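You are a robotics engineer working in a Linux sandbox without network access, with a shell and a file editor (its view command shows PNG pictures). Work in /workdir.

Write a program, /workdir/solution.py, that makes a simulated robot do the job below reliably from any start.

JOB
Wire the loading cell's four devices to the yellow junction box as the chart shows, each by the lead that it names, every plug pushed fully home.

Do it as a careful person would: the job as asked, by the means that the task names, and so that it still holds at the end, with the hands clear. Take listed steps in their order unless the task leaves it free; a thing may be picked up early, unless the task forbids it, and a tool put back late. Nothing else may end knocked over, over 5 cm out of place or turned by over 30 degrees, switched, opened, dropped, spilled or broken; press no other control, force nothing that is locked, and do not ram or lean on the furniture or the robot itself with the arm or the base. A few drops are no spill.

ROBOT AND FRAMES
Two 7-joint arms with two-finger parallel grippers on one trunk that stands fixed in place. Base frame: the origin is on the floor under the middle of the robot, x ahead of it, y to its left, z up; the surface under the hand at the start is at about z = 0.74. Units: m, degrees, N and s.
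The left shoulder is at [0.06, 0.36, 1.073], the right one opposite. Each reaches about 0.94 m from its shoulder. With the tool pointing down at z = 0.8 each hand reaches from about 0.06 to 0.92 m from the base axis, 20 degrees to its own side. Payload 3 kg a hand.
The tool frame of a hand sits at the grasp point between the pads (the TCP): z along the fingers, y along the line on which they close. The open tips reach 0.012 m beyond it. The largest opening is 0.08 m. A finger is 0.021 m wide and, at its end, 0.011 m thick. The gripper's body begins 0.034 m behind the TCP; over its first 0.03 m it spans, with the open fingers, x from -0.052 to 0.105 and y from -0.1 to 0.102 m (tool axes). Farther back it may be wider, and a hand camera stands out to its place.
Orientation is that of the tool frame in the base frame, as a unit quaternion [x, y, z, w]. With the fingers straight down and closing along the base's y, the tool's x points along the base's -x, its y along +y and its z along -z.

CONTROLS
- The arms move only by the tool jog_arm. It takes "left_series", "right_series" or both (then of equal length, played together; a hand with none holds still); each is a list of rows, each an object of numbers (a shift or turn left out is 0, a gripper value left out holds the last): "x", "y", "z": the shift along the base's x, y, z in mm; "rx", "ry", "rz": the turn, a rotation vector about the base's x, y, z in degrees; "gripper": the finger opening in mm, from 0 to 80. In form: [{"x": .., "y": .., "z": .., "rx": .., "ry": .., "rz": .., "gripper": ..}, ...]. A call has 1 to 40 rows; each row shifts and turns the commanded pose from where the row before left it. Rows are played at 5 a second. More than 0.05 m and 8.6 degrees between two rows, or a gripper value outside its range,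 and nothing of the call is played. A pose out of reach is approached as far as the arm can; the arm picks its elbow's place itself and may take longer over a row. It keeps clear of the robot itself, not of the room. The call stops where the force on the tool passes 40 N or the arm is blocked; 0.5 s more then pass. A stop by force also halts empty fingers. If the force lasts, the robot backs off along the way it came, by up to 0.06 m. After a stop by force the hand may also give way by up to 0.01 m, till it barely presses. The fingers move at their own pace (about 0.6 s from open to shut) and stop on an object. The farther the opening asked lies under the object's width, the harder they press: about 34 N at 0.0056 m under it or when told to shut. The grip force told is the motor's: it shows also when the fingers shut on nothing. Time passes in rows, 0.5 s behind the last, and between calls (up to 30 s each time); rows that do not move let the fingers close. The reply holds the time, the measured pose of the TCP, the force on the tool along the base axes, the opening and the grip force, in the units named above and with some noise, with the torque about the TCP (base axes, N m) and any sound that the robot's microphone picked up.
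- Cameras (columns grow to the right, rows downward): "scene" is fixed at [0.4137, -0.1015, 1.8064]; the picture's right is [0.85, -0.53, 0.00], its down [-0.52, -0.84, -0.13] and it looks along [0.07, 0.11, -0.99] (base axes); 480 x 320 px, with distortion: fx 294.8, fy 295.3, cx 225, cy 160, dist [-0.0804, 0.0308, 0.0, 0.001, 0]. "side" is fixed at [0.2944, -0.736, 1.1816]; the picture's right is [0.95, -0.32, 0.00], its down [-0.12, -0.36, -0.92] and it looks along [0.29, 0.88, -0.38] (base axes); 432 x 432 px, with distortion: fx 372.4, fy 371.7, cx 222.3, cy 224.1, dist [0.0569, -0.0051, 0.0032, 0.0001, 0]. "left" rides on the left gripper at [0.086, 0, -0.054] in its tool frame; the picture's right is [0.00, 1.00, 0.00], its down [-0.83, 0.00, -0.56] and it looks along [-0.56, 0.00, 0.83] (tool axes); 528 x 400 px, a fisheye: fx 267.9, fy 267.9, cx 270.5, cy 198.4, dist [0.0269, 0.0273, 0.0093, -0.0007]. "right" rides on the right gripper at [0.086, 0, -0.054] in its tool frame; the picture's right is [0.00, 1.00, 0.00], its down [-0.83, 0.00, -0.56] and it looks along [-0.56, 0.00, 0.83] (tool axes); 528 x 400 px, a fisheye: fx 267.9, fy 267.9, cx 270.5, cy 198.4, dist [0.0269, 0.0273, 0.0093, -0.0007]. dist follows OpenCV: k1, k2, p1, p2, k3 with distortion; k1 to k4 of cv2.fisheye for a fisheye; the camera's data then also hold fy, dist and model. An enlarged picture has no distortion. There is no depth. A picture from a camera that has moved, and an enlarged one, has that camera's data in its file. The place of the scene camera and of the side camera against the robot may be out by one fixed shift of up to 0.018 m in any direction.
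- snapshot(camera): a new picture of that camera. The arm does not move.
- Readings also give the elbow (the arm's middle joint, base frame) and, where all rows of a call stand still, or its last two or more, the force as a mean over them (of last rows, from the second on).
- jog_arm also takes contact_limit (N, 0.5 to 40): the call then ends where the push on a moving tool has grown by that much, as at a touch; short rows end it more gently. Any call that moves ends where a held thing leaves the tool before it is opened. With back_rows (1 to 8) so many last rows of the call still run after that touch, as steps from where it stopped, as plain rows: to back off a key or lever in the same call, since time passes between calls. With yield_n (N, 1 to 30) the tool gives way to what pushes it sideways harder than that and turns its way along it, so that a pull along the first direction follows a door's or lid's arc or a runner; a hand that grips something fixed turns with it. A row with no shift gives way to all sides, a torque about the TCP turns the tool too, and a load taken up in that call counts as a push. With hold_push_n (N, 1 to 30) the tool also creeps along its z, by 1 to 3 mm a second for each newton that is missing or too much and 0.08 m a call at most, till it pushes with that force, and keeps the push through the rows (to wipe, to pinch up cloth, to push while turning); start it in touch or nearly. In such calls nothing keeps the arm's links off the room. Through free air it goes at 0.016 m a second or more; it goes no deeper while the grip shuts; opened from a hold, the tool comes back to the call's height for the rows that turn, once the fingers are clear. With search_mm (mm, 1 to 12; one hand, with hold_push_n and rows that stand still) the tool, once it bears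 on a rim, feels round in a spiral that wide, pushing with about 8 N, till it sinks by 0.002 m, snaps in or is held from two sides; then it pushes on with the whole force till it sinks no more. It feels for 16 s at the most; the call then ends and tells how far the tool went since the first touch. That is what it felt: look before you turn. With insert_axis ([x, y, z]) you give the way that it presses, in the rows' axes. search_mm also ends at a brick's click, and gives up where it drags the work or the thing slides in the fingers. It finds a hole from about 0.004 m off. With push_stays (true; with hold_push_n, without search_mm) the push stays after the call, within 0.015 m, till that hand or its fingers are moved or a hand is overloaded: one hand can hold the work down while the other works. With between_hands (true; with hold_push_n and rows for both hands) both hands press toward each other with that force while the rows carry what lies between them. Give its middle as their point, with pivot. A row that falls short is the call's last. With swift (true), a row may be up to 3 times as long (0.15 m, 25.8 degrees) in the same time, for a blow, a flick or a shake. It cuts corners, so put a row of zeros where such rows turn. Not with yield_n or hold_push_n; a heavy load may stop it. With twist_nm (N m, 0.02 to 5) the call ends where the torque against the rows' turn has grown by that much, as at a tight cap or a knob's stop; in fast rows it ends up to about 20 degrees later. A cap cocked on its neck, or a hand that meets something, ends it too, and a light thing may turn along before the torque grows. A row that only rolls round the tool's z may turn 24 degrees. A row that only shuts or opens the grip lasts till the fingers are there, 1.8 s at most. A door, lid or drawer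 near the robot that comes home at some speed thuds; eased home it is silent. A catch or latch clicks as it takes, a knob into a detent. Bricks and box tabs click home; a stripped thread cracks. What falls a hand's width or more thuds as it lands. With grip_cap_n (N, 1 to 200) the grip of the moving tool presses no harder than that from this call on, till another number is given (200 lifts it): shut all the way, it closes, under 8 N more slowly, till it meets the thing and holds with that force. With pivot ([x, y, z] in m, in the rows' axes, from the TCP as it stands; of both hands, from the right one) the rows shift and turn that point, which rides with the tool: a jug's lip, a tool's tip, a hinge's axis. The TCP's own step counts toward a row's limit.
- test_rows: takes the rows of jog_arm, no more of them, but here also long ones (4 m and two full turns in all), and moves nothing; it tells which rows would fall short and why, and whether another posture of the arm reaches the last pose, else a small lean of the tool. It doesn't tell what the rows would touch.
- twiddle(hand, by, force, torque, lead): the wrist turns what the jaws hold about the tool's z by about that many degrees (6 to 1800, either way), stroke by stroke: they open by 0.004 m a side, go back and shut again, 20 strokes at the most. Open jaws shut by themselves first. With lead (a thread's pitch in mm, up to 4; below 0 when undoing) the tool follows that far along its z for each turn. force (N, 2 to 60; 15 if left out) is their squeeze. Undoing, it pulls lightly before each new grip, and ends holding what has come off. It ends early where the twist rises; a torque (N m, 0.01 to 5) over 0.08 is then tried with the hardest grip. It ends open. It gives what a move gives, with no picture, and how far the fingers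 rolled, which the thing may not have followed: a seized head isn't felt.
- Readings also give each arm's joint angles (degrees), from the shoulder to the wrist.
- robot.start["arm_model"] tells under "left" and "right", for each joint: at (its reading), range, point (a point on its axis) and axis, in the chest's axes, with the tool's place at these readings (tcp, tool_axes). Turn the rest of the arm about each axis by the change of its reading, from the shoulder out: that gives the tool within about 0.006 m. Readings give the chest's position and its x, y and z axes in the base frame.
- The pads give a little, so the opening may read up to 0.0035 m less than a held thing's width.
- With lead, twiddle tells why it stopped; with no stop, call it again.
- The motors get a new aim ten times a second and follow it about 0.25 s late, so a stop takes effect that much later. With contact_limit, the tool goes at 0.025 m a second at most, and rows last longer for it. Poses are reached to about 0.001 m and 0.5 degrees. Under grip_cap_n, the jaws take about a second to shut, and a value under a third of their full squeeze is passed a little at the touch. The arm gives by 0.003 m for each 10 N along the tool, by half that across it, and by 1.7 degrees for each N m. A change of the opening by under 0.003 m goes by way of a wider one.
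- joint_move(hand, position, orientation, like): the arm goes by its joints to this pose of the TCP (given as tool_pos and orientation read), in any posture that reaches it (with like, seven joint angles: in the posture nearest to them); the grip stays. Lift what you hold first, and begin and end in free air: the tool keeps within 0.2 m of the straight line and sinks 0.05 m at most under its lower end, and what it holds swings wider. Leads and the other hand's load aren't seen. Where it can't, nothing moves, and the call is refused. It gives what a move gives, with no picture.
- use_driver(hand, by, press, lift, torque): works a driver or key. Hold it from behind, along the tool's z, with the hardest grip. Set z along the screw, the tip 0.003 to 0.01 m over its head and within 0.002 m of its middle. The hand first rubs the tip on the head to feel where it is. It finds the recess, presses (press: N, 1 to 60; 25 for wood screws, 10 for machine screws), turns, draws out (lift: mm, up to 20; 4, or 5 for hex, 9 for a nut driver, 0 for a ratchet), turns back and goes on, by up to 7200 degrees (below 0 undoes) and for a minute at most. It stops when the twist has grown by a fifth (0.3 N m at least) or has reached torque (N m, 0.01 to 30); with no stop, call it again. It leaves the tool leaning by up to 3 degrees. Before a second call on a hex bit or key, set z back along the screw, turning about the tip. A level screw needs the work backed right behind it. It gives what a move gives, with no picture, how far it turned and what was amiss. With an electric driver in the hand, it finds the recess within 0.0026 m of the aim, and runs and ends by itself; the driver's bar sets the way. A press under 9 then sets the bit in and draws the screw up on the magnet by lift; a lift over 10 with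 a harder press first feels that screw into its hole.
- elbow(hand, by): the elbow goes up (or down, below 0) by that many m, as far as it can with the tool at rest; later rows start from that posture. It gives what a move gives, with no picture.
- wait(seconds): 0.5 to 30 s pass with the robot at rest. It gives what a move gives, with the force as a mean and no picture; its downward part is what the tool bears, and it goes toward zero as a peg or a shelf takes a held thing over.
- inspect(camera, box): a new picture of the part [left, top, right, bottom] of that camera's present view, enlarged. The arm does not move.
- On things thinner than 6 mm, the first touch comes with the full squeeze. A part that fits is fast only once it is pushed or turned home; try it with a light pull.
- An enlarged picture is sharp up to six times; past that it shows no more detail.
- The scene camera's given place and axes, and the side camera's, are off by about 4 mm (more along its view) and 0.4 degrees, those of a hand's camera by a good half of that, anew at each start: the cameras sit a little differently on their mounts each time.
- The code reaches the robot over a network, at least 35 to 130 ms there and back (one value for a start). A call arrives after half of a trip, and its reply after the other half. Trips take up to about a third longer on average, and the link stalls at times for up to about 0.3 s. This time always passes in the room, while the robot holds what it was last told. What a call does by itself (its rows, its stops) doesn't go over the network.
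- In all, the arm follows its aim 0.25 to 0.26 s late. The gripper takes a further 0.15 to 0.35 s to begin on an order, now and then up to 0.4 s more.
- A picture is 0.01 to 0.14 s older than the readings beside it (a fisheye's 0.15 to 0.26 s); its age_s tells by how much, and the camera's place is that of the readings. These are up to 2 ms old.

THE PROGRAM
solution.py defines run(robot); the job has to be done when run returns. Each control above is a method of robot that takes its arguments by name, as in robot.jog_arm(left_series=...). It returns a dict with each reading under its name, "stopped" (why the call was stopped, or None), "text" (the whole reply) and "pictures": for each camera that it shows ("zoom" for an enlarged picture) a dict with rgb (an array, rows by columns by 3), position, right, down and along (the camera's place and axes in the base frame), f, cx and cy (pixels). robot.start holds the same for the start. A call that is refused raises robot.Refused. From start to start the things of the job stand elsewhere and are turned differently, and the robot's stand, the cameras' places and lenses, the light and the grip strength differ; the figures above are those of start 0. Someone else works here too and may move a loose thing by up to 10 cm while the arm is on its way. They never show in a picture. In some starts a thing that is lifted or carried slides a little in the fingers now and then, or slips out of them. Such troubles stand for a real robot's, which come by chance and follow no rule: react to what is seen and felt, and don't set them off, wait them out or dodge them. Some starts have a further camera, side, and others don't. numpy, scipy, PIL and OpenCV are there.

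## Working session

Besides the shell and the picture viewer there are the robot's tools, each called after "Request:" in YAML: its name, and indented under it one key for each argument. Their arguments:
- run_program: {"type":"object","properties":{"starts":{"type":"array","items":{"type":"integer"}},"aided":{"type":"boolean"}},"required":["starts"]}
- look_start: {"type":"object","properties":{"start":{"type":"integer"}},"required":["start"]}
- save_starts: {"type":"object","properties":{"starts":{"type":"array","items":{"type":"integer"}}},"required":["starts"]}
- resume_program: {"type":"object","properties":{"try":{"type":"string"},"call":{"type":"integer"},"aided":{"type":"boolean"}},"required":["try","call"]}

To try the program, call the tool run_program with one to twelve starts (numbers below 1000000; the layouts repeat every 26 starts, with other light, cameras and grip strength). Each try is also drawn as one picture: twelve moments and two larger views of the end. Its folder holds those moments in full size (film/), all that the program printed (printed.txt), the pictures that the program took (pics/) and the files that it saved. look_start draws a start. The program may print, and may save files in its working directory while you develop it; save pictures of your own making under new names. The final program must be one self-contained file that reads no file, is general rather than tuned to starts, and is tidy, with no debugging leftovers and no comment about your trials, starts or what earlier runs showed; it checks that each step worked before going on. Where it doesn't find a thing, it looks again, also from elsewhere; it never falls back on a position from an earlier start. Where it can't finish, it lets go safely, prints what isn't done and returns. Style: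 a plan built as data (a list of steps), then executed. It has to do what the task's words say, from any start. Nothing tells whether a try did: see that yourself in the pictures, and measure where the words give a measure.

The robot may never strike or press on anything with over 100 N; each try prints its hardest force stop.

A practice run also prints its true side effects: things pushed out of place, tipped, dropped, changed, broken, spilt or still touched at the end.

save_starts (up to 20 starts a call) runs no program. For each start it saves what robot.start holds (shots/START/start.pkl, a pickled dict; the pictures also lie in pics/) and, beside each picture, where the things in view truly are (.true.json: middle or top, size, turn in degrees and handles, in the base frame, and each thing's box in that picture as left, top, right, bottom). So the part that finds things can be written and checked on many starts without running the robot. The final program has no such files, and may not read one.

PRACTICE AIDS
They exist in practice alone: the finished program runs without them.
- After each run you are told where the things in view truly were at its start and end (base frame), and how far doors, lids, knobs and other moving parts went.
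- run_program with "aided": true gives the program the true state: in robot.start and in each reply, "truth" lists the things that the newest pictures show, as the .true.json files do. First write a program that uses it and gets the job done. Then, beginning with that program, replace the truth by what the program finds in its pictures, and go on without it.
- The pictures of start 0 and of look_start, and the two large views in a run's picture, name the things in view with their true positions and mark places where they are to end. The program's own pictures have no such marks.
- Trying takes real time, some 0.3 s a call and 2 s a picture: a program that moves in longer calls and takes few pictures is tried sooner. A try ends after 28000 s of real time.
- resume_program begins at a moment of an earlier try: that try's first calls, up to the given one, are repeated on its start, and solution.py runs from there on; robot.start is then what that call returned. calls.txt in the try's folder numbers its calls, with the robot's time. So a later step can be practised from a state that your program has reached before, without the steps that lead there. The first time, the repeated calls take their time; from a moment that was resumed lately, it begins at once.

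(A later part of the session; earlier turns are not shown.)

```bash
cd /workdir && cat src/m_arm.py src/n_holds.py src/o_cell.py
```

```text
# ---------------------------------------------------------------- arms

ELBOW_OUT = (75.0, 55.0, -55.0, 125.0, 60.0, 40.0, 50.0)


class Arm:
    """One arm with its camera. Rows are steps from its aim: the pose last asked, or the one where it came to rest."""

    def __init__(self, robot, side):
        self.robot, self.side = robot, side
        self.reply = robot.start
        self.aim, self.aim_turn = self.place, self.turn
        self.mount = np.zeros(6)
        self.held, self.heard_pop = None, False
        self.lens = robot.start["pictures"][side]
        camera = View(self.lens)
        self.eye = self.turn.inv().apply(camera.place - self.place)
        self.eye_axes = self.turn.inv().as_matrix() @ camera.axes
        model = robot.start["arm_model"][side]
        shoulder, elbow, wrist = (np.array(model["point"][k]) for k in (0, 3, 5))
        self.shoulder = shoulder + robot.start["chest position"]
        self.length = np.linalg.norm(elbow - shoulder) + np.linalg.norm(wrist - elbow)
        self.wrist_offset = np.linalg.norm(wrist - model["tcp"])

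    def read(self, name):
        return self.reply[f"{self.side}_{name}"]

    @property
    def place(self):
        return np.array(self.read("tool_pos"), float)

    @property
    def turn(self):
        return Rotation.from_quat(self.read("orientation"))

    def spare_reach(self, place, turn):
        """How much farther the wrist could go from the shoulder at this pose."""
        return self.length - np.linalg.norm(place - turn.apply([0, 0, self.wrist_offset]) - self.shoulder)

    def within_reach(self, place, turn):
        """The pose, drawn toward the shoulder as far as it has to be."""
        while self.spare_reach(place, turn) < 0.025:
            place = place + 0.005 * heading(bearing(self.shoulder - place))
        return place, turn

    def rows(self, poses, step):
        """Rows that lead through the poses, each a place and a turn, in steps no longer than this."""
        rows, place, turn, turn_step = [], self.aim, self.aim_turn, min(8.0, 400 * step)
        for next_place, next_turn in poses:
            shift, swing = np.asarray(next_place) - place, (next_turn * turn.inv()).as_rotvec(degrees=True)
            count = int(np.ceil(max(np.linalg.norm(shift) / step, np.linalg.norm(swing) / turn_step, 1e-6)))
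            values = np.r_[shift * 1000, swing] / count
            rows += [dict(zip(("x", "y", "z", "rx", "ry", "rz"), map(float, values))) for _ in range(count)]
            place, turn = np.asarray(next_place, float), next_turn
        return rows

    def take(self, reply, place, turn, rested):
        """Notes the reply to a move toward this pose and tells whether the tool got there."""
        self.reply = reply
        arrived = (not reply["stopped"] and np.linalg.norm(self.place - place) < 0.01
                   and (self.turn * turn.inv()).magnitude() < 0.06)
        self.aim, self.aim_turn = (np.array(place, float), turn) if arrived and not rested else (self.place, self.turn)
        return arrived

    def jog(self, **arguments):
        reply = self.robot.jog_arm(**arguments)
        self.heard_pop |= "pop" in str(reply.get("heard"))
        return reply

    def follow(self, poses, **options):
        return travel({self: poses}, **options)

    def move(self, place, turn=None, **options):
        return self.follow([(place, self.aim_turn if turn is None else turn)], **options)

    def grip(self, opening):
        self.reply = self.jog(**{f"{self.side}_series": [{"gripper": opening * 1000}, {"x": 0.0}]})

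    def set_elbow(self, drop=0.0):
        """Raises the elbow as far as it goes, then lowers it by this share of its height over the shoulder."""
        self.take(self.robot.elbow(hand=self.side, by=0.3), self.aim, self.aim_turn, True)
        if drop:
            by = -drop * max(self.read("elbow")[2] - self.shoulder[2], 0.1)
            self.take(self.robot.elbow(hand=self.side, by=float(by)), self.aim, self.aim_turn, True)

    def set_posture(self, place, turn, like):
        """Goes to a pose high in free air by the joints, in the posture that is nearest to these angles."""
        reply = self.robot.joint_move(hand=self.side, position=place.tolist(), orientation=turn.as_quat().tolist(),
                                      like=list(like))
        self.take(reply, place, turn, True)

    def straighten(self, place, turn):
        """Brings the arm back to its plain posture at this high pose, also if its joints are wound up."""
        joints = self.read("joint angles")
        if joints[5] < 0 or abs(joints[0]) > 120:
            self.set_posture(place, turn, self.robot.start[f"{self.side}_joint angles"])
        elif abs(self.read("joint angles")[4]) > 15:
            self.set_elbow()

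    def heard(self, sound):
        return sound in str(self.reply.get("heard"))

    def reaches(self, poses):
        rows = self.rows(poses, 0.04)[:40]
        return not any("fall short" in key for key in self.robot.test_rows(**{f"{self.side}_series": rows}))

    def viewpoint(self, target, distance, yaw, lean, off_axis=0.0):
        """The pose from which the camera has the target that far away, off_axis short of its middle."""
        turn = stance(yaw, lean)
        sight = self.eye_axes @ [0.0, -np.sin(np.radians(off_axis)), np.cos(np.radians(off_axis))]
        return np.asarray(target) - turn.apply(self.eye + sight * distance), turn

    def look(self, target, radius):
        """An enlarged picture of what lies within radius of the target."""
        axes = self.turn.as_matrix() @ self.eye_axes
        q = (np.asarray(target) - self.place - self.turn.apply(self.eye)) @ axes
        half = radius / np.linalg.norm(q) * (1 + (q[0] ** 2 + q[1] ** 2) / q[2] ** 2)
        corners = np.array([[[q[0] / q[2] + i * half, q[1] / q[2] + j * half, 1.0]] for i in (-1, 1) for j in (-1, 1)])
        lens = self.lens
        matrix = np.array([[lens["f"], 0, lens["cx"]], [0, lens["fy"], lens["cy"]], [0, 0, 1.0]])
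        uv = cv2.fisheye.projectPoints(corners, np.zeros(3), np.zeros(3), matrix, np.array(lens["dist"], float))[0]
        uv = np.clip(uv.reshape(2, 2, 2), 0, lens["rgb"].shape[1::-1])
        box = [uv[0, :, 0].max(), uv[:, 0, 1].max(), uv[1, :, 0].min(), uv[:, 1, 1].min()]
        reply = self.robot.inspect(camera=self.side, box=[int(round(v)) for v in box])
        return View(reply["pictures"]["zoom"], self.mount)


def travel(paths, opening=None, step=0.04, rest=0, **options):
    """Moves each arm through its poses, all at once, and rests for some rows; tells whether all arrived."""
    series = {arm: arm.rows(poses, step) for arm, poses in paths.items()}
    count = max(map(len, series.values())) + rest
    for rows in series.values():
        rows += [{"x": 0.0} for _ in range(count - len(rows))]
        if opening is not None:
            rows[0]["gripper"] = opening * 1000
    jog = next(iter(paths)).jog
    for k in range(0, count, 40):
        reply = jog(**{f"{arm.side}_series": rows[k:k + 40] for arm, rows in series.items()}, **options)
        if reply["stopped"]:
            break
    return all([arm.take(reply, *poses[-1], rest > 0) for arm, poses in paths.items()])


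# ---------------------------------------------------------------- ways to hold a plug

# How far behind a plug's nose the TCP stands, by the tool's lean. The more it leans, the more room a fixture has.
GRIP_BACK = {14: 0.026, 22: 0.0315}
RELEASE_OPENING = 0.022


def grip_height(lean):
    """The height of the TCP at which the fingertips' lowest corner is just off the table."""
    return TABLE_Z + 0.001 + 0.012 * np.cos(np.radians(lean)) + 0.0105 * np.sin(np.radians(lean))


def well_held(lead, lean):
    """A plug in the tool's frame, as a hold with this lean takes it off the table."""
    level = Plug(lead, np.array([GRIP_BACK[lean], 0, LIE_Z - grip_height(lean)]), heading(0))
    return level.moved(stance(0, lean).inv(), 0)


def strain(arm, place, turn):
    """The cost of a pose for how near it is to the end of the arm's reach; endless beyond that."""
    spare = arm.spare_reach(place, turn)
    return 10 * max(0.06 - spare, 0) if spare > 0.02 else np.inf


@dataclass(eq=False)
class Hold:
    """A grip on a plug or on the cable behind it. plug is how it will lie once the fingers have shut."""
    arm: Arm
    plug: Plug
    back: float
    yaw: float
    lean: float
    opening: float
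    cost: float
    crowd: dict = None

    def crowding(self, moved=frozenset()):
        """The cost of the leads that are in the way, unless they will have moved."""
        areas = [area for lead, area in self.crowd.items() if lead not in moved]
        return CROWD_COST * bool(areas) + 0.02 * sum(areas)

    @property
    def place(self):
        return np.r_[(self.plug.nose - self.back * self.plug.axis)[:2], grip_height(self.lean)]

    @property
    def turn(self):
        return stance(self.yaw, self.lean)

    @property
    def held(self):
        """The plug in the tool's frame."""
        return self.plug.moved(self.turn.inv(), -self.turn.inv().apply(self.place))

    @property
    def on_cable(self):
        return self.back > PLUG_LENGTH


def hold_at(arm, lead, spot, yaw, back, lean, opening, cost, reverse=False):
    plug = Plug(lead, np.r_[spot[:2], LIE_Z] + back * heading(yaw), heading(yaw))
    hold = Hold(arm, plug, back, wrap(yaw + 180 * reverse), lean, opening, cost)
    outward = HANDS[arm.side] * (hold.yaw - bearing(hold.place - arm.shoulder))
    hold.cost += strain(arm, hold.place, hold.turn) + 0.03 * max(abs(hold.yaw) - 90, 0) + 0.06 * max(outward - 95, 0)
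    return hold


def plug_holds(arm, plug):
    """Holds on the plug's barrel. Fingers that are twisted against the plug swing it round as they shut."""
    return [hold_at(arm, plug.lead, plug.nose - back * plug.axis, plug.yaw + twist, back, lean,
                    0.023 + 0.0004 * abs(twist), 0.05 * abs(twist))
            for lean, back in GRIP_BACK.items() for twist in (0, -10, 10, -20, 20) if plug.score > 0]


def cable_holds(arms, lead, spot, yaw, back, doubt):
    """Holds on a cable at a spot that lies so far behind its plug's nose, from either side."""
    return [hold_at(arm, lead, spot, yaw, back, lean, 0.016, 0.3 + 16 * back + doubt + reverse, reverse)
            for arm in arms for lean in (0, 20) for reverse in (False, True)]


@dataclass
class Way:
    """A stance in which an arm can push a plug into a socket, unless one of the blockers is wired."""
    arm: Arm
    lean: float
    roll: Rotation
    turn: Rotation
    blockers: set
    cost: float


def ways_into(socket, sockets, arms):
    """An arm gains reach by rolling its hand about the plug toward its own shoulder."""
    ways = []
    for arm, lean, angle in itertools.product(arms, GRIP_BACK, (0, 10, 19, 27)):
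        roll = Rotation.from_rotvec(-HANDS[arm.side] * angle * socket.axis, degrees=True)
        turn = roll * stance(socket.yaw, lean)
        place = socket.centre - turn.apply(well_held("", lean).nose)
        low = place - 0.03 * socket.axis - 0.01 * roll.apply(UP)
        cost = 0.01 * lean + 0.04 * angle + strain(arm, place, turn)
        if cost < np.inf and all(clearance(blocks_of(other, False), place, turn, RELEASE_OPENING) > 0.002 for other in sockets):
            blockers = {other.name for other in sockets if other is not socket and
                        min(clearance(blocks_of(other, True), p, turn, RELEASE_OPENING) for p in (place, low)) < 0.002}
            ways.append(Way(arm, lean, roll, turn, blockers, cost))
    return ways


# ---------------------------------------------------------------- looking at the cell

# From where the hands look for the sockets: x, y to each one's own side, z and the lean.
LOOKOUTS = ((0.45, 0.21, 1.05, 20), (0.38, 0.28, 1.03, 25), (0.50, 0.15, 1.00, 15))
# From where the cameras map the table: back from the row of sockets, and aside from its middle.
OVERLOOKS = ((0.24, 0.26), (0.10, 0.16), (0.20, 0.46))


class Cell:
    """The robot with what it has seen and done in the cell."""

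    def __init__(self, robot):
        self.robot = robot
        self.arms = [Arm(robot, side) for side in HANDS]
        self.sockets, self.chart, self.ways = {}, {}, {}
        self.wired, self.unsure = set(), set()
        self.maps, self.loose, self.layers, self.table_edge = [], [], frozenset(), None
        self.misses, self.shifts = [], dict.fromkeys(LEADS, 0)

    @property
    def middle(self):
        """The middle of the box's row of ports."""
        return (self.sockets["port 1"].centre + self.sockets[f"port {PORTS}"].centre) / 2

    def blocks(self):
        return [block for name, socket in self.sockets.items() for block in blocks_of(socket, name in self.wired)]

    def open_sockets(self, lead):
        return [name for name in self.chart if self.chart[name] == lead and name not in self.wired]

    def ends(self, lead):
        """The lead's plugs as far as they are known, wired or loose."""
        wired = [self.sockets[name] for name in self.wired if self.chart[name] == lead]
        return [Plug(lead, s.centre, s.axis) for s in wired] + [plug for plug in self.loose if plug.lead == lead]

    def park(self, arm):
        place = np.array([0.42, 0.48 * HANDS[arm.side], 1.05])
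        if np.linalg.norm(arm.place - place) > 0.02:
            arm.move(place, stance())

    def go(self, arm, *poses, **options):
        """Moves one arm through free air, with the other out of its way."""
        for other in self.arms:
            if other is not arm:
                self.park(other)
        return arm.follow(poses, rest=2, **options)

    def survey(self):
        """Finds the sockets, reads the chart and works out how each socket can be reached."""
        views = []
        for x, y, z, lean in LOOKOUTS:
            travel({arm: [([x, y * HANDS[arm.side], z], stance(0, lean))] for arm in self.arms}, opening=0.08, rest=2)
            views += [(arm, arm.look(np.r_[arm.place[:2] + [0.25, 0], SOCKET_Z], 0.3)) for arm in self.arms]
            self.sockets = find_sockets([view for _, view in views])
            if len(self.sockets) == PORTS + len(DEVICES):
                break
        else:
            raise Setback("the junction box and the four devices were not all found")
        self.measure_sockets(views)
        self.read_chart()
        self.ways = {name: ways_into(self.sockets[name], self.sockets.values(), self.arms) for name in self.chart}

    def measure_sockets(self, views):
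        """Looks at the sockets from several sides, which also tells how each camera sits on its mount."""
        row = sorted(self.sockets.values(), key=lambda socket: socket.centre[1])
        for arm in self.arms:
            own = row[::-HANDS[arm.side]][:len(row) // 2]
            target = (own[0].centre + own[-1].centre) / 2
            for yaw, lean, distance in ((-30, 25, 0.3), (0, -5, 0.3), (30, 25, 0.3), (0, 22, 0.24)):
                self.go(arm, arm.within_reach(*arm.viewpoint(target, distance, yaw * HANDS[arm.side], lean, 3)))
                views.append((arm, arm.look(target, 0.18)))
        rims = [(arm, view, socket, trace_rim(view, socket, DISC_R, 0.4 * PORT_PITCH))
                for arm, view in views for socket in row if view.holds(socket.centre, 5)]
        mounts = adjust_sockets(self.sockets, [(arm.side, view, socket.name, view.project(rim[1]))
                                               for arm, view, socket, rim in rims if rim])
        for arm in self.arms:
            arm.mount = mounts[arm.side]

    def read_chart(self):
        """Looks at the chart from place after place, until two readings agree."""
        readings = []
        for aside, arm in itertools.product((0.0, 0.1, -0.1), self.arms[::-1]):
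            target = self.middle + [0.17, aside, 0.09]
            self.go(arm, arm.viewpoint(target, 0.54, -12 * HANDS[arm.side], 30, 4))
            self.chart = read_chart(arm.look(target, 0.36)) or {}
            if self.chart and self.chart in readings:
                return
            readings.append(self.chart)
        self.chart = {}
        raise Setback("the chart could not be read")

    def map_table(self, view, centre, radius, cell):
        near = self.table_edge or self.middle[0] - 0.42
        low, high = np.array(centre[:2]) - radius, np.array(centre[:2]) + radius
        low[0], high[0] = max(low[0], near), min(high[0], self.middle[0] + 0.08)
        return TableMap(view, low, high, cell, self.blocks())

    def map_at(self, place):
        """The map that shows this place from most nearly above."""
        return min(self.maps, key=lambda table: apart(table.view.place, place) - table.at(table.seen, [place])[0])

    def look_over(self):
        """Maps the table and lists the loose plugs, looking from more places while some are missing."""
        self.maps, turn = [], stance(0, -15)
        for back, aside in OVERLOOKS:
            eyes = {arm: np.r_[self.middle[:2] + [-back, aside * HANDS[arm.side]], TABLE_Z + 0.4] for arm in self.arms}
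            paths = {arm: [arm.within_reach(eye - turn.apply(arm.eye), turn)] for arm, eye in eyes.items()}
            travel(paths, opening=0.08, rest=2)
            for arm, eye in eyes.items():
                arm.straighten(*paths[arm][0])
                centre = np.array([self.middle[0] - 0.16, eye[1], TABLE_Z])
                self.maps.append(self.map_table(arm.look(centre, 0.35), centre, 0.4, 0.00125))
            self.table_edge = self.table_edge or max(table.places(table.seen)[:, 0].min() for table in self.maps)
            sightings = [Plug(p.lead, p.nose, p.axis, p.score - 0.5 * apart(p.nose, table.view.place))
                         for table in self.maps for p in table.plugs]
            self.loose = [plug for lead in LEADS for plug in
                          [p for p in distinct(sightings) if p.lead == lead][:len(self.open_sockets(lead))]]
            if len(self.loose) == len(self.chart) - len(self.wired):
                break
        for lead in set(self.chart.values()):
            if len(self.ends(lead)) < 2:
                self.loose += self.lost_end(lead)
        self.layers = self.find_layers()

    def courses(self, end, *further_maps):
        """Marks along a lead from this plug's nose on, as each map shows it; one map carries on where another ends."""
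        courses, count = [], round((PLUG_LENGTH + CABLE_LENGTH) / MARK_PITCH)
        for table in (*further_maps, *self.maps):
            barrel = end.nose - np.outer(np.arange(0, PLUG_LENGTH + 0.002, MARK_PITCH), end.axis)
            marks = [Mark(table, place, end.yaw + 180)
                     for place in table.view.on_plane(table.view.project(barrel), UP * LIE_Z, UP)]
            if table.view.holds(end.tail):
                marks += table.cable(end.lead, marks[-1], count - len(marks))
                for other in self.maps:
                    if other.shows(end.lead, marks[-1].place):
                        marks += other.cable(end.lead, marks[-1], count - len(marks))
                courses.append(marks)
        return courses

    def lost_end(self, lead):
        """A stand-in, with no score, for a plug that is not seen: it lies where the cable goes out of sight."""
        starts = self.ends(lead) or [Plug(lead, np.r_[spot, LIE_Z] + PLUG_LENGTH * heading(yaw), heading(yaw))
                                     for table in self.maps for yaw in (0, 90, 180, 270)
                                     for spot in spread_out(table.places(table.leads[lead]), 0.08)]
        marks = max((marks for start in starts for marks in self.courses(start)), key=len, default=[])
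        return [Plug(lead, mark.place + PLUG_LENGTH * heading(mark.yaw), heading(mark.yaw)) for mark in marks[18:][-1:]]

    def find_layers(self):
        """The pairs of leads of which the first lies over the second."""
        marks = {lead: [mark for end in self.ends(lead) for marks in self.courses(end) for mark in marks
                        if mark.table.at(mark.table.seen, [mark.place])[0]] for lead in LEADS}
        return frozenset((a, b) for a, b in itertools.permutations(LEADS, 2) if lies_over(marks[a], marks[b]) > 0)

    def look_closely(self, arm, plug):
        """A fine map round the plug and the plug as it lies now; its score is nought if it is not seen."""
        centre = (plug.middle + plug.tail) / 2
        place = np.array([min(centre[0] + 0.036, self.middle[0] - 0.01), centre[1], TABLE_Z + 0.17])
        self.go(arm, arm.within_reach(place, stance()), opening=0.08)
        table = self.map_table(arm.look(centre, 0.1), centre, 0.11, 0.0007)
        near = [p for p in table.plugs if p.lead == plug.lead and apart(p.middle, plug.middle) < 0.07]
        if not near:
            return table, Plug(plug.lead, plug.nose, plug.axis)
        rough = min(near, key=lambda p: apart(p.middle, plug.middle))
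        fitted = fit_lying(table.view, rough, 0.01)
        return table, fitted if fitted.score > 0.45 else rough

    def partner(self, plug):
        """The other plug of the lead that this loose one belongs to, if it is known."""
        ends = sorted(self.ends(plug.lead), key=lambda end: apart(end.nose, plug.nose) + end.raised)
        return ends[1] if len(ends) > 1 else None

    def usable(self, holds, table):
        """The holds that leave the hand room, with what the map shows to be in their way."""
        blocks = self.blocks()
        holds = [hold for hold in holds if hold.cost < np.inf and hold.place[0] > self.table_edge + 0.012
                 and clearance(blocks, hold.place, hold.turn, hold.opening) > 0.003]
        for hold in holds:
            hold.cost += MISS_COST * sum(apart(hold.place, place) < 0.008 and hold.arm in arms for place, arms in self.misses)
            hold.crowd = table.in_the_way(hold)
        return holds

    def plug_grips(self, plug, table):
        return self.usable([hold for arm in self.arms for hold in plug_holds(arm, plug)], table)

    def cable_grips(self, plug, table):
        """Holds on the cable behind the plug, which is followed from the plug and from the lead's other end."""
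        partner, farthest = self.partner(plug), (0.45 if plug.score else 0.75) * LEAD_LENGTH
        spots = [(mark, mark.yaw, LEAD_LENGTH - k * MARK_PITCH, 2.0)
                 for marks in (self.courses(partner) if partner else ()) for k, mark in enumerate(marks)]
        if plug.score or not partner:
            spots += [(mark, mark.yaw + 180, k * MARK_PITCH, 0.0)
                      for marks in self.courses(plug, table) for k, mark in enumerate(marks)]
        return [hold for mark, yaw, back, doubt in spots[::2]
                if PLUG_LENGTH + 0.014 < back < farthest and mark.table.shows(plug.lead, mark.place)
                for hold in self.usable(cable_holds(self.arms, plug.lead, mark.place, yaw, back,
                                                    doubt + 0.5 * (mark.table is not table)), mark.table)]

    def drag_path(self, hold, plug, socket):
        """The poses through which a held cable is dragged to free its plug, as far as there is room.

        It is drawn back along itself. If the plug hangs over the table's edge, the cable is swung round
        the wired end toward the plug's socket instead, which hauls it up.
        """
        partner, blocks = self.partner(plug), self.blocks()
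        if partner and partner.raised and not plug.score and plug.tail[0] < self.table_edge + 0.015:
            start, radius = bearing(hold.place - partner.tail), apart(hold.place, partner.tail)
            swing = wrap(100 * np.sign(socket.centre[1] - partner.nose[1]) - start)
            poses = [(partner.tail + 0.025 * UP + (0.94 - 0.2 * t) * radius * heading(start + t * swing),
                      stance(hold.yaw + t * swing, hold.lean)) for t in np.linspace(0, 1, 12)]
        else:
            poses = [(hold.place + 0.004 * UP - length * hold.plug.axis, hold.turn)
                     for length in np.arange(0.01, min(hold.back, 0.095), 0.01)]

        def has_room(pose):
            return (pose[0][0] > self.table_edge + 0.012 and strain(hold.arm, *pose) < np.inf
                    and clearance(blocks, *pose, RELEASE_OPENING) > 0.003)

        return [(hold.place + 0.004 * UP, hold.turn), *itertools.takewhile(has_room, poses)]

    def free_spot(self, arm, plug, socket, held, turn, farthest=np.inf):
        """The cost of the best place to lay a plug that is bound for the socket, and the hand's place for it.

        The hand is not to go beyond x = farthest if it can be helped.
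        """
        partner = self.partner(plug)
        anchor = partner.nose if partner else socket.centre
        leash = 0.85 * (LEAD_LENGTH - PLUG_LENGTH - np.linalg.norm(held.nose))
        ways = [way for way in self.ways[socket.name] if not way.blockers & self.wired]
        above = [end for lead in LEADS if (lead, plug.lead) in self.layers for end in self.ends(lead)]
        spots = [(np.inf, None)]
        for x, y in grid(self.middle[0] - np.arange(0.07, 0.23, 0.03), anchor[1] + np.arange(-0.27, 0.28, 0.02)):
            laid = Plug(plug.lead, np.array([x, y, LIE_Z]), turn.apply(held.axis))
            place = laid.nose - turn.apply(held.nose)
            onward = min((way.cost + strain(way.arm, laid.tail + 0.008 * UP, stance(0, way.lean)) for way in ways),
                         default=np.inf)
            swapped = (y - anchor[1]) * (plug.nose[1] - anchor[1]) < 0
            cost = (strain(arm, place, turn) + onward + unrest(abs(y - anchor[1])) + 2 * swapped
                    + len(between(plug.nose, laid.nose, above)) + 20 * max(place[0] - farthest, 0)
                    + 30 * max(apart(laid.nose, anchor) - 0.28, apart(place, anchor) - leash, 0)
                    + 3 * apart(laid.nose, plug.nose) + 2 * (apart(laid.nose, plug.nose) < 0.025))
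            if cost < min(spot[0] for spot in spots) and place[0] > self.table_edge + 0.01:
                spots.append((cost + 40 * self.map_at(laid.middle).litter(laid), place))
        return min(spots, key=lambda spot: spot[0])
```

```bash
cd /workdir && cat src/p_plan.py src/q_actions.py; cat dev_run.py dev_rec.py
```

```text
# ---------------------------------------------------------------- the plan

# Costs that steer the order of the work; a plain pick and push costs next to nothing.
SHIFT_COST, CROWD_COST, COVER_COST, MISS_COST, TWIST_COST, TANGLE_COST = 4.0, 6.5, 3.5, 5.0, 5.0, 6.0


@dataclass
class Step:
    action: str
    socket: str
    plug: Plug = None


def between(a, b, plugs):
    """The plugs that lie between two places, along the row of sockets."""
    return [plug for plug in plugs if (plug.nose[1] - a[1]) * (plug.nose[1] - b[1]) < 0]


def unrest(gap):
    """The cost of leaving a loose plug this far beside its lead's other one: it springs away or is dragged."""
    return 25 * max(0.1 - gap, 0) + 4 * max(gap - 0.24, 0)


def trailing(other, plug, socket):
    """Roughly where a lead's other plug comes to lie when this one is taken to the socket."""
    side = 1 if other.nose[1] > plug.nose[1] else -1
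    gap = np.clip(side * (other.nose[1] - socket.centre[1]), 0.12, 0.35)
    swing = max(gap - 0.13, 0) / 0.24
    return Plug(plug.lead, np.array([other.nose[0] - 0.04 * swing, socket.centre[1] + side * gap, LIE_Z]),
                heading(75 * side * swing))


def cable_course(a, b):
    """Roughly where the cable between two plugs comes to lie, as a curve of its length."""
    t, pull = np.linspace(0, 1, 60)[:, None], np.arange(0.02, 0.3, 0.01)[:, None, None]
    curves = ((1 - t) ** 3 * a.tail + 3 * t * (1 - t) ** 2 * (a.tail - pull * a.axis)
              + 3 * t ** 2 * (1 - t) * (b.tail - pull * b.axis) + t ** 3 * b.tail)
    lengths = np.linalg.norm(np.diff(curves, axis=1), axis=2).sum(1)
    return np.vstack([curves[np.abs(lengths - CABLE_LENGTH).argmin()], a.middle, b.middle])


def best_grip(holds, ways, wired, moved=frozenset()):
    """The cheapest hold and way that go together, after their cost."""
    return min(((way.cost + hold.cost + hold.crowding(moved), hold, way)
                for way in ways if not way.blockers & wired
                for hold in holds if hold.arm is way.arm and hold.lean == way.lean),
               key=lambda option: option[0], default=(np.inf, None, None))


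def shift_cost(cell, lead):
    return SHIFT_COST + 1.5 * cell.shifts[lead]


class Planner:
    """Finds the order of work that keeps the leads most out of each other's way.

    A stage of the work is the set of loose plugs that have been placed, each with the name of its socket,
    and the layers: the pairs of leads of which the first lies over the second.
    """

    def __init__(self, cell):
        self.cell = cell
        self.holds = {plug: cell.plug_grips(plug, cell.map_at(plug.middle)) for plug in cell.loose}
        self.spans = {lead: sorted(cell.sockets[name].centre[1] for name in cell.chart if cell.chart[name] == lead)
                      for lead in set(cell.chart.values())}

    @functools.cache
    def poses(self, lead, placed):
        """Where each of a lead's plugs is once these of them are placed."""
        poses = {end: end for end in self.cell.ends(lead)}
        for plug, name in placed:
            poses.update({end: trailing(end, plug, self.cell.sockets[name]) for end in poses if not poses[end].raised})
            poses[plug] = Plug(lead, self.cell.sockets[name].centre, self.cell.sockets[name].axis)
        return poses

    @functools.cache
    def cover(self, pose, lead, placed):
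        """How likely the lead is to lie across a plug in this pose."""
        ends = self.poses(lead, placed).values()
        distance = np.linalg.norm((cable_course(*ends) - pose.middle)[:, :2], axis=1).min() if len(ends) == 2 else 1
        return np.exp(-(distance / 0.035) ** 2)

    @functools.cache
    def bars(self, name, hold):
        """Whether a plug in this socket leaves the hand no room for the hold."""
        return clearance(blocks_of(self.cell.sockets[name], True), hold.place, hold.turn, hold.opening) <= 0.003

    @functools.cache
    def handling(self, plug, name, wired, moved):
        holds = [hold for hold in self.holds[plug] if not any(self.bars(other, hold) for other in wired)]
        return best_grip(holds, self.cell.ways[name], wired, moved)[0]

    def urgency(self, plug, placed):
        """The cost of letting a plug wait. One that offers no hold has to be drawn out while its cable is free."""
        return 0.2 * bool(placed) + (0.0 if self.holds[plug] else 5 / (1 + self.cell.shifts[plug.lead]))

    @functools.cache
    def own_trouble(self, plug, name, placed):
        """The cost of what the move does to the lead itself: swapping its ends twists it into a loop."""
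        poses, centre = self.poses(plug.lead, placed), self.cell.sockets[name].centre
        cost = apart(poses[plug].nose, centre)
        for other in (pose for end, pose in poses.items() if end is not plug and not pose.raised):
            lie = other.nose[1] - poses[plug].nose[1]
            swapped = lie * (np.mean(self.spans[plug.lead]) - centre[1]) < 0
            cost += TWIST_COST * swapped * min(abs(lie) / 0.1, 1) + unrest(np.sign(lie) * (other.nose[1] - centre[1]))
        return cost

    @functools.cache
    def passing(self, plug, name, placed, lead, its_placed, under):
        """The cost of what the move does to another lead, and whether it leaves the plug's lead on top of that.

        A lead that crosses under another winds round it if it is carried over one of that lead's ends.
        """
        poses, others = self.poses(plug.lead, placed), self.poses(lead, its_placed).values()
        passed = between(poses[plug].nose, self.cell.sockets[name].centre, others)
        cost = sum(0.2 if end.raised else 0.4 for end in passed)
        cost += under * (bool(passed) + sum(0.5 for end in others if not end.raised))
        if under and passed and len(poses) == 2 and len(between(*(end.nose for end in poses.values()), others)) == 1:
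            spans = self.spans[lead], self.spans[plug.lead]
            return cost + TANGLE_COST + 30 * max(max(map(min, spans)) - min(map(max, spans)), 0), False
        return cost, bool(passed)

    @functools.cache
    def best(self, placed, layers):
        """The cost and the steps of the best way on from a stage."""
        cell, options = self.cell, []
        own = {lead: frozenset(pair for pair in placed if pair[0].lead == lead) for lead in self.spans}
        wired, moved = frozenset(cell.wired | {name for _, name in placed}), frozenset(p.lead for p, _ in placed)
        loose = [plug for plug in cell.loose if plug not in dict(placed)]
        for plug in loose:
            others = [lead for lead in self.spans if lead != plug.lead]
            pose = self.poses(plug.lead, own[plug.lead])[plug]
            covered = sum(self.cover(pose, lead, own[lead]) for lead in others if own[lead] or own[plug.lead])
            waiting = sum(self.urgency(other, own[other.lead]) for other in loose if other.lead != plug.lead)
            for name in (name for name in cell.open_sockets(plug.lead) if name not in wired):
                direct, shifted, after = self.handling(plug, name, wired, moved), shift_cost(cell, plug.lead), layers
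                cost = min(direct, shifted) + COVER_COST * covered + self.own_trouble(plug, name, own[plug.lead]) + waiting
                for lead in others:
                    trouble, on_top = self.passing(plug, name, own[plug.lead], lead, own[lead], (lead, plug.lead) in layers)
                    cost += trouble
                    after = after - {(lead, plug.lead)} | {(plug.lead, lead)} if on_top else after
                steps = [Step("shift", name, plug)] * bool(direct > shifted) + [Step("connect", name, plug), Step("check", name)]
                later_cost, later_steps = self.best(placed | {(plug, name)}, after)
                options.append((cost + later_cost, steps + later_steps))
        return min(options, key=lambda option: option[0], default=(0.0, []))


def build_plan(cell):
    """All that is left to do, as things lie now. It ends with a last look at every plug.

    Sockets that are in doubt come first, and all are in doubt once a plug has been heard to pop out.
    """
    def checks(names):
        return [Step("check", name) for name in sorted(names, key=lambda name: cell.sockets[name].centre[1])]

    for arm in cell.arms:
        if arm.heard_pop:
            cell.unsure |= cell.wired
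            arm.heard_pop = False
    if cell.unsure:
        return checks(cell.unsure)
    if len(cell.wired) < len(cell.chart):
        cell.look_over()
    else:
        cell.loose = []
    wiring = Planner(cell).best(frozenset(), cell.layers)[1]
    return wiring + checks(cell.wired | {step.socket for step in wiring})


# ---------------------------------------------------------------- handling

SAFE_Z = TABLE_Z + 0.165


def miss(cell, hold, why, arms=None):
    """Notes that a hold does not work, for these arms or for both, so that another is tried next time."""
    cell.misses.append((hold.place, arms or cell.arms))
    return Setback(f"the {hold.plug.lead} lead {why}")


def hover(cell, hold, onward):
    """Brings the open fingers over the hold, in a posture from which the arm can go on through the onward poses.

    The elbow is swung aside first, or the wrist might turn over as the hand leans.
    """
    arm, above = hold.arm, np.r_[hold.place[:2], SAFE_Z]
    cell.go(arm, arm.within_reach(above, stance()), opening=hold.opening)
    arm.set_elbow(0.2)
    poses = [(above, hold.turn), (hold.place + 0.055 * UP, hold.turn)]
    if not arm.reaches(poses + [(hold.place, hold.turn), *onward]):
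        high = arm.within_reach(above + 0.13 * UP, stance())
        arm.follow([high])
        arm.set_posture(*high, ELBOW_OUT)
    if not arm.reaches(poses + [(hold.place, hold.turn)]) or not arm.follow(poses, rest=2):
        raise miss(cell, hold, "is out of the hand's reach", [arm])


def sight(hold, plug):
    """The hold once more, for the plug as it is seen from just above it when it lies still."""
    twist = wrap(hold.yaw - plug.yaw)
    for _ in range(8):
        seen = fit_lying(hold.arm.look(plug.middle, 0.045), plug, 0.007)
        if seen.score < 0.4:
            break
        if apart(seen.middle, plug.middle) < 0.003:
            return hold_at(hold.arm, plug.lead, seen.nose - hold.back * seen.axis, seen.yaw + twist,
                           hold.back, hold.lean, hold.opening, 0.0)
        plug = seen
    raise Setback(f"the {plug.lead} plug has moved")


def pick(cell, hold, plug, onward=()):
    """Grips the plug or its cable and checks that the fingers have shut on it."""
    arm = hold.arm
    hover(cell, hold, onward)
    if not hold.on_cable:
        hold = sight(hold, plug)
    if not arm.follow([(hold.place + 0.035 * UP, hold.turn), (hold.place, hold.turn)], step=0.004, contact_limit=5):
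        if arm.place[2] > hold.place[2] + 0.0025:
            raise miss(cell, hold, "has something under the fingers")
        arm.move(arm.place + 0.0005 * UP)
    arm.grip(0.0)
    if not (0.002 < arm.read("opening") < 0.0075 if hold.on_cable else 0.0115 < arm.read("opening") < 0.0155):
        raise miss(cell, hold, "was not gripped")
    arm.held = hold.held


def check_grip(arm):
    if arm.read("opening") < 0.002 or arm.reply["stopped"]:
        raise Setback(f"the {arm.held.lead} lead slipped or was held back")


def carry(cell, arm, place, turn):
    """Takes the held plug along the row of sockets: low and gently, but over the plugs that are wired."""
    start, start_turn, blocks = arm.aim, arm.aim_turn, cell.blocks()
    low, high = sorted((start[1], place[1]))
    last_end = len(cell.open_sockets(arm.held.lead)) == 1
    spans = [[end.nose[1] for end in cell.ends(lead) if end.raised] for lead in LEADS]
    over = any(span and min(span) < high + 0.03 and max(span) > low - 0.03 for span in spans)
    height = TABLE_Z + (0.065 + np.linalg.norm(arm.held.nose) if over else 0.04)
    swing = (turn * start_turn.inv()).as_rotvec()
    for offing in (0.06, 0.08, 0.1, 0.13, 0.16):
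        a, b = (np.array([min(p[0], cell.middle[0] - offing), p[1], height]) for p in (start, place))
        if all(clearance(blocks, a + t * (b - a), Rotation.from_rotvec(t * swing) * start_turn, 0.016) > 0.008
               for t in np.linspace(0, 1, 20)):
            break
    poses = [(np.r_[start[:2], height], start_turn), (a, start_turn), (b, turn), (np.r_[place[:2], height], turn), (place, turn)]
    arrived = arm.follow(poses, step=0.014 if last_end else 0.008, rest=2)
    check_grip(arm)
    if not arrived:
        raise Setback(f"the {arm.held.lead} plug could not be taken all the way")


def release(arm, away):
    """Opens the fingers a little and draws them off along this way."""
    arm.held = None
    arm.grip(RELEASE_OPENING)
    arm.move(arm.aim + 0.035 * unit(away), step=0.015)
    arm.move(np.r_[arm.aim[:2], max(SAFE_Z, arm.aim[2])])


def lay_down(cell, arm, place, turn):
    carry(cell, arm, place + 0.012 * UP, turn)
    if not arm.move(place + 0.0015 * UP, turn, step=0.004, contact_limit=3):
        arm.move(arm.place + 0.001 * UP)
    release(arm, UP)


def shift(cell, step):
    """Lays a plug that cannot be taken to its socket as it lies in a place from where it can."""
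    socket = cell.sockets[step.socket]
    nearer = max(cell.arms, key=lambda arm: arm.spare_reach(step.plug.tail, stance()))
    table, plug = cell.look_closely(nearer, step.plug)
    step.plug.nose, step.plug.axis, step.plug.score = plug.nose, plug.axis, plug.score
    grips = cell.plug_grips(plug, table)
    if best_grip(grips, cell.ways[socket.name], cell.wired)[0] <= shift_cost(cell, plug.lead):
        return False
    grips += cell.cable_grips(plug, table)
    options = []
    for arm in cell.arms:
        for hold in sorted((hold for hold in grips if hold.arm is arm), key=lambda h: h.cost + h.crowding())[:1]:
            drag = cell.drag_path(hold, plug, socket) if hold.on_cable else []
            turn = stance(np.clip(hold.yaw - hold.plug.yaw, -85, 85), hold.lean)
            cost, place = cell.free_spot(arm, plug, socket, hold.held, turn, drag[-1][0][0] if drag else np.inf)
            if drag and (hold.back > 0.11 or cost > 8):
                cost, place = 10 - 20 * apart(drag[-1][0], hold.place), None
            options.append((hold.cost + hold.crowding() + cost, hold, drag, place, turn))
    cell.shifts[plug.lead] += 1
    cost, hold, drag, place, turn = min(options, key=lambda option: option[0], default=(np.inf,) * 5)
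    if cost == np.inf:
        raise Setback(f"the {plug.lead} lead offers no hold")
    pick(cell, hold, plug)
    if drag:
        hold.arm.follow(drag, step=0.006)
        check_grip(hold.arm)
    if place is None:
        release(hold.arm, UP)
        return True
    lay_down(cell, hold.arm, place, turn)
    laid = hold.held.moved(turn, place)
    step.plug.nose, step.plug.axis = laid.nose, laid.axis
    return False


def square(cell, way, socket):
    """The tool's turn that points the held plug into the socket, as far as the hand has room for it."""
    held, blocks = way.arm.held, cell.blocks()
    swing = Rotation.align_vectors([socket.axis], [way.turn.apply(held.axis)])[0].as_rotvec(degrees=True)
    for share in (1.0, 0.7, 0.4, 0.0):
        turn = Rotation.from_rotvec(share * swing, degrees=True) * way.turn
        place = socket.centre - turn.apply(held.nose)
        if ((1 - share) * np.linalg.norm(swing) < 7 and clearance(blocks, place, turn, RELEASE_OPENING) > -0.001
                and way.arm.spare_reach(place, turn) > 0.012):
            return turn
    raise Setback(f"the {held.lead} plug sits badly in the fingers")


def before(way, socket, turn):
    """The pose that has the held plug a little short of the socket and low, so that the camera sees both."""
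    return socket.centre - 0.03 * socket.axis - 0.01 * way.roll.apply(UP) - turn.apply(way.arm.held.nose), turn


def line_up(cell, way, socket):
    """The pose that has the held plug home, from a picture of both the plug and the hole."""
    arm, level = way.arm, stance(0, way.lean)
    for _ in range(4):
        view = arm.look(socket.centre - 0.035 * socket.axis, 0.025)
        to_level = level * arm.turn.inv()
        seen = fit_gripped(view.moved(to_level, -to_level.apply(arm.place)), arm.held.moved(level, 0))
        depth = (seen.nose - seen.axis * seen.nose[0] / seen.axis[0])[2]
        if seen.score < 0.5 or depth < LIE_Z - grip_height(way.lean) - 0.0042:
            raise Setback(f"the {arm.held.lead} plug sits badly in the fingers")
        arm.held = seen.moved(level.inv(), 0)
        turn, hole = square(cell, way, socket), trace_rim(view, socket, HOLE_R)
        place, _ = before(way, socket, turn)
        if hole and (turn * arm.turn.inv()).magnitude() < 0.06:
            break
        arm.move(place, turn, step=0.008, rest=2)
    pin = arm.held.nose + 0.5 * PIN_LENGTH * arm.held.axis
    return (hole[0] if hole else socket.centre) + 0.5 * PIN_LENGTH * socket.axis - turn.apply(pin), turn


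def push_home(cell, way, socket):
    """Pushes the held plug in till it snaps home and lets go. After two vain tries it feels for the hole."""
    arm = way.arm
    for attempt in range(3):
        home, turn = line_up(cell, way, socket)
        ready = home - (PIN_LENGTH + 0.004) * socket.axis
        cell.unsure.add(socket.name)
        arm.move(ready, turn, step=0.008, rest=1)
        if attempt < 2:
            arm.follow([(ready, turn), (home + 0.007 * socket.axis, turn)], step=0.002, contact_limit=17)
        else:
            arm.move(arm.aim, rest=2, hold_push_n=16, search_mm=4, insert_axis=socket.axis.tolist())
        if arm.heard("snap"):
            release(arm, way.roll.apply(UP) - 0.4 * socket.axis)
            return
        arm.follow([(home - 0.02 * socket.axis, turn), before(way, socket, turn)], step=0.005, rest=2)
        check_grip(arm)
    way.cost += 1
    raise Setback(f"the {arm.held.lead} plug did not go into {socket.name}")


def connect(cell, step):
    """Takes a loose plug to its socket and pushes it home."""
    socket, ways = cell.sockets[step.socket], cell.ways[step.socket]
    _, hold, _ = best_grip(cell.plug_grips(step.plug, cell.map_at(step.plug.middle)), ways, cell.wired)
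    arm = hold.arm if hold else max(cell.arms, key=lambda arm: arm.spare_reach(step.plug.tail, stance()))
    table, plug = cell.look_closely(arm, step.plug)
    cost, hold, way = best_grip(cell.plug_grips(plug, table), ways, cell.wired)
    if cost > shift_cost(cell, plug.lead):
        cell.misses += [(hold.place, cell.arms) for hold in plug_holds(arm, step.plug)[::5]]
        raise Setback(f"the {plug.lead} plug cannot be taken as it lies")
    home = socket.centre - way.turn.apply(hold.held.nose)
    pick(cell, hold, plug, [(home + length * socket.axis, way.turn) for length in (-0.04, 0.005)])
    carry(cell, way.arm, *before(way, socket, way.turn))
    push_home(cell, way, socket)
    return False


def inspect_socket(cell, socket):
    """The plug that is in the socket as seen from above, and how far it stands off."""
    place = socket.centre - 0.08 * socket.axis + 0.12 * UP
    arm = max(cell.arms, key=lambda arm: arm.spare_reach(place, stance()) + 0.3 * (apart(arm.place, place) < 0.08))
    for aside in (0.0, 0.04, -0.04):
        cell.go(arm, arm.within_reach(place + [0, aside, 0], stance()), opening=0.08)
        view = arm.look(socket.centre - 0.015 * socket.axis, 0.035)
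        plug = fit_seated(view, socket, cell.chart[socket.name])
        if plug.score > 0.42:
            gap = seat_gap(view, socket, plug)
            return Plug(plug.lead, socket.centre - gap * plug.axis, plug.axis), gap
    raise Setback(f"there is no plug in {socket.name}")


def reseat(cell, socket, plug):
    """Takes hold of a plug that is only part of the way in, draws it out and pushes it home anew."""
    way = min((way for way in cell.ways[socket.name] if not way.blockers & cell.wired), key=lambda way: way.cost)
    arm, held = way.arm, well_held(plug.lead, way.lean)
    place = plug.middle - way.turn.apply(held.middle)
    above = place + 0.035 * unit(way.roll.apply(UP) - 0.4 * socket.axis)
    cell.go(arm, (np.r_[above[:2], SAFE_Z], way.turn), (above, way.turn), opening=0.026)
    arm.move(place, way.turn, step=0.004, contact_limit=5)
    arm.grip(0.0)
    arm.held = held
    arm.follow([(place - 0.015 * socket.axis, way.turn), before(way, socket, way.turn)], step=0.005, rest=2)
    check_grip(arm)
    push_home(cell, way, socket)


def check(cell, step):
    """Makes sure that the socket holds its plug fully home."""
    socket, last_in_doubt = cell.sockets[step.socket], cell.unsure == {step.socket}
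    cell.wired.discard(socket.name)
    cell.unsure.discard(socket.name)
    plug, gap = inspect_socket(cell, socket)
    if gap > 0.0021:
        cell.unsure.add(socket.name)
        reseat(cell, socket, plug)
        raise Setback(f"the plug in {socket.name} was not home")
    cell.wired.add(socket.name)
    return last_in_doubt


def let_go(cell, step):
    """After a setback: lays down what a hand still holds and lifts both hands clear."""
    for arm in cell.arms:
        if arm.held and arm.read("opening") > 0.002:
            turn = stance(0, 14)
            _, place = cell.free_spot(arm, arm.held.moved(arm.turn, arm.place), cell.sockets[step.socket], arm.held, turn)
            try:
                if place is not None:
                    lay_down(cell, arm, np.r_[place[:2], grip_height(14) + 0.012], turn)
            except Setback:
                pass
        if arm.held or arm.place[2] < SAFE_Z - 0.02:
            release(arm, UP - 0.2 * heading(0))


# ---------------------------------------------------------------- the job

# Each action tells whether it has moved the leads so that the plan has to be drawn up anew.
ACTIONS = {"shift": shift, "connect": connect, "check": check}
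MOST_PLANS = 30


def execute(cell, plan):
    """Works through the plan till a step calls for a new one. Tells whether it came to the end."""
    for step in plan:
        try:
            if ACTIONS[step.action](cell, step):
                return False
        except (Setback, cell.robot.Refused) as setback:
            print(f"{step.action} for {step.socket}: {setback}")
            let_go(cell, step)
            return False
    return True


def run(robot):
    cell = Cell(robot)
    try:
        cell.survey()
        for _ in range(MOST_PLANS):
            if execute(cell, build_plan(cell)):
                break
    except Setback as setback:
        print(f"Nothing is wired: {setback}.")
    for arm in cell.arms:
        cell.park(arm)
    for name in sorted(set(cell.chart) - cell.wired):
        print(f"Not done: the {cell.chart[name]} lead is not home in {name}.")
    if cell.chart and len(cell.wired) == len(cell.chart):
        print("All four devices are wired as the chart shows.")

_run=run; _R=None
def _fmt(p,mid): return '%s(%.0f,%.0f,z%.0f y%.0f p%.0f s%.2f)'%(p.lead[:3],*((p.nose-[mid[0],mid[1],TABLE_Z])*1e3),p.yaw,rise(p.axis),p.score)
def _truth(lead):
    out=[]
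    for t in _R.calls[-1][2].get('truth',[]):
        if t['name']==lead+' plug':
            ax=heading(t['yaw']+90,90-t['tilt']); out.append(Plug(lead,np.array(t['centre'])+0.017*ax+UP*0.0003,ax))
    return out
def _err(p):
    T=_truth(p.lead)
    if not T: return ''
    t=min(T,key=lambda t:np.linalg.norm(t.nose-p.nose))
    return ' err%s y%.0f p%.0f'%(((p.nose-t.nose)*1e3).round(1),wrap(p.yaw-t.yaw),rise(p.axis)-rise(t.axis))
def _wrap(name,after,before=None):
    f=globals()[name]
    def g(*a,**k):
        if before: before(*a)
        r=f(*a,**k)
        if after: after(r,*a)
        return r
    globals()[name]=g
    if name in ACTIONS: ACTIONS[name]=g
_mid=[None]
def _plan(r,cell):
    _mid[0]=cell.middle
    pickle.dump(({a.side:a.mount for a in cell.arms},{k:(s.centre,s.yaw,s.paint) for k,s in cell.sockets.items()}),open('S.pkl','wb'))
    _R.say('LOOSE',' '.join(_fmt(p,cell.middle) for p in cell.loose),'LAYERS',[a[:3]+'/'+b[:3] for a,b in cell.layers])
    _R.say('PLAN',' '.join(('!' if s.action=='shift' else '%s%.0f>%s'%(s.plug.lead[:3],(s.plug.nose-cell.middle)[1]*100,s.socket.split()[-1])) for s in r if s.plug))
_wrap('build_plan',_plan)
for _n in list(ACTIONS): _wrap(_n,None,lambda cell,step:_R.say('STEP',step.action,step.socket,_fmt(step.plug,cell.middle) if step.plug else '','#%d'%len(_R.calls)))
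_wrap('fit_lying',lambda r,*a:_R.say('=lying',_fmt(r,_mid[0])+_err(r)))
_wrap('fit_gripped',lambda r,*a:_R.say('=gripped',_fmt(r,[0,0]).replace('z-7','z-7'),'dz%.1f'%(r.nose[2]*1e3)))
_wrap('fit_seated',lambda r,v,s,l:_R.say('=seated gap %.1f'%(seat_gap(v,s,r)*1e3),'s%.2f p%.0f'%(r.score,rise(r.axis))))
_wrap('pick',None,lambda cell,h,p,*a:_R.say('=pick',h.arm.side,'lean',h.lean,'back %.0f twist %.0f cost %.1f'%(h.back*1e3,wrap(h.yaw-p.yaw),h.cost)))
_wrap('lay_down',None,lambda cell,arm,place,turn:_R.say('=lay',((place-cell.middle)*1e3).round()))
_wrap('push_home',None,lambda cell,way,s:_R.say('=way',way.arm.side,way.lean,'roll %.0f'%np.degrees(way.roll.magnitude())))
_wrap('line_up',lambda r,cell,way,s:_R.say('=lineup hole',((r[0]+r[1].apply(way.arm.held.nose)-s.centre)*1e3).round(1),_err(way.arm.held.moved(way.arm.turn,way.arm.place))))
_print=print; _N=[]
def print(*a):
    _R.say('PRINT',*a); _N.append(a[0])
def run(robot):
    global _R
    _R=Rec(robot)
    try: _run(_R)
    except Exception:
        t=traceback.format_exc(); _R.say(t); _print('CRASH',[l[:110] for l in t.splitlines() if '^^' not in l][-4:])
    finally: _R.save(); _print(len(_N)-1,'setbacks;',_N[-1:])


import pickle, traceback
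class Rec:
    """dev: records every call"""
    def __init__(s, robot):
        s.r=robot; s.start=robot.start; s.Refused=robot.Refused; s.calls=[('start',{},robot.start)]; s.log=open('log.txt','w')
    def __getattr__(s,name):
        def f(**kw):
            r=getattr(s.r,name)(**kw); s.calls.append((name,kw,r))
            if name in('inspect','snapshot') and 'truth' in r: s.truth=r['truth']
            if name not in('inspect','snapshot','test_rows'):
                h='left' if ('left_series' in kw or kw.get('hand')=='left') else 'right'
                extra={k:v for k,v in r.items() if not k.startswith(('left','right','chest')) and k not in('text','pictures','truth','clock','stopped')}
                s.say(f"  #{len(s.calls)-1} t={r.get('clock')} {name} {h} n={len(kw.get(h+'_series',[]))} { {k:v for k,v in kw.items() if 'series' not in k} or ''} p={r.get(h+'_tool_pos')} F={r.get(h+'_contact_force')} T={r.get(h+'_ft_torque')} o={r.get(h+'_opening')} j={[round(x) for x in r.get(h+'_joint angles',[])]} {r['stopped'] or ''} {extra or ''}")
            else: s.say(f"  #{len(s.calls)-1} {name} {kw.get('camera','')} {r['text'][:300] if name=='test_rows' else ''}")
            return r
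        return f
    def say(s,*a):
        s.log.write(" ".join(map(str,a))+"\n"); s.log.flush()
    def save(s):
        pickle.dump(s.calls,open('calls.pkl','wb'))
```

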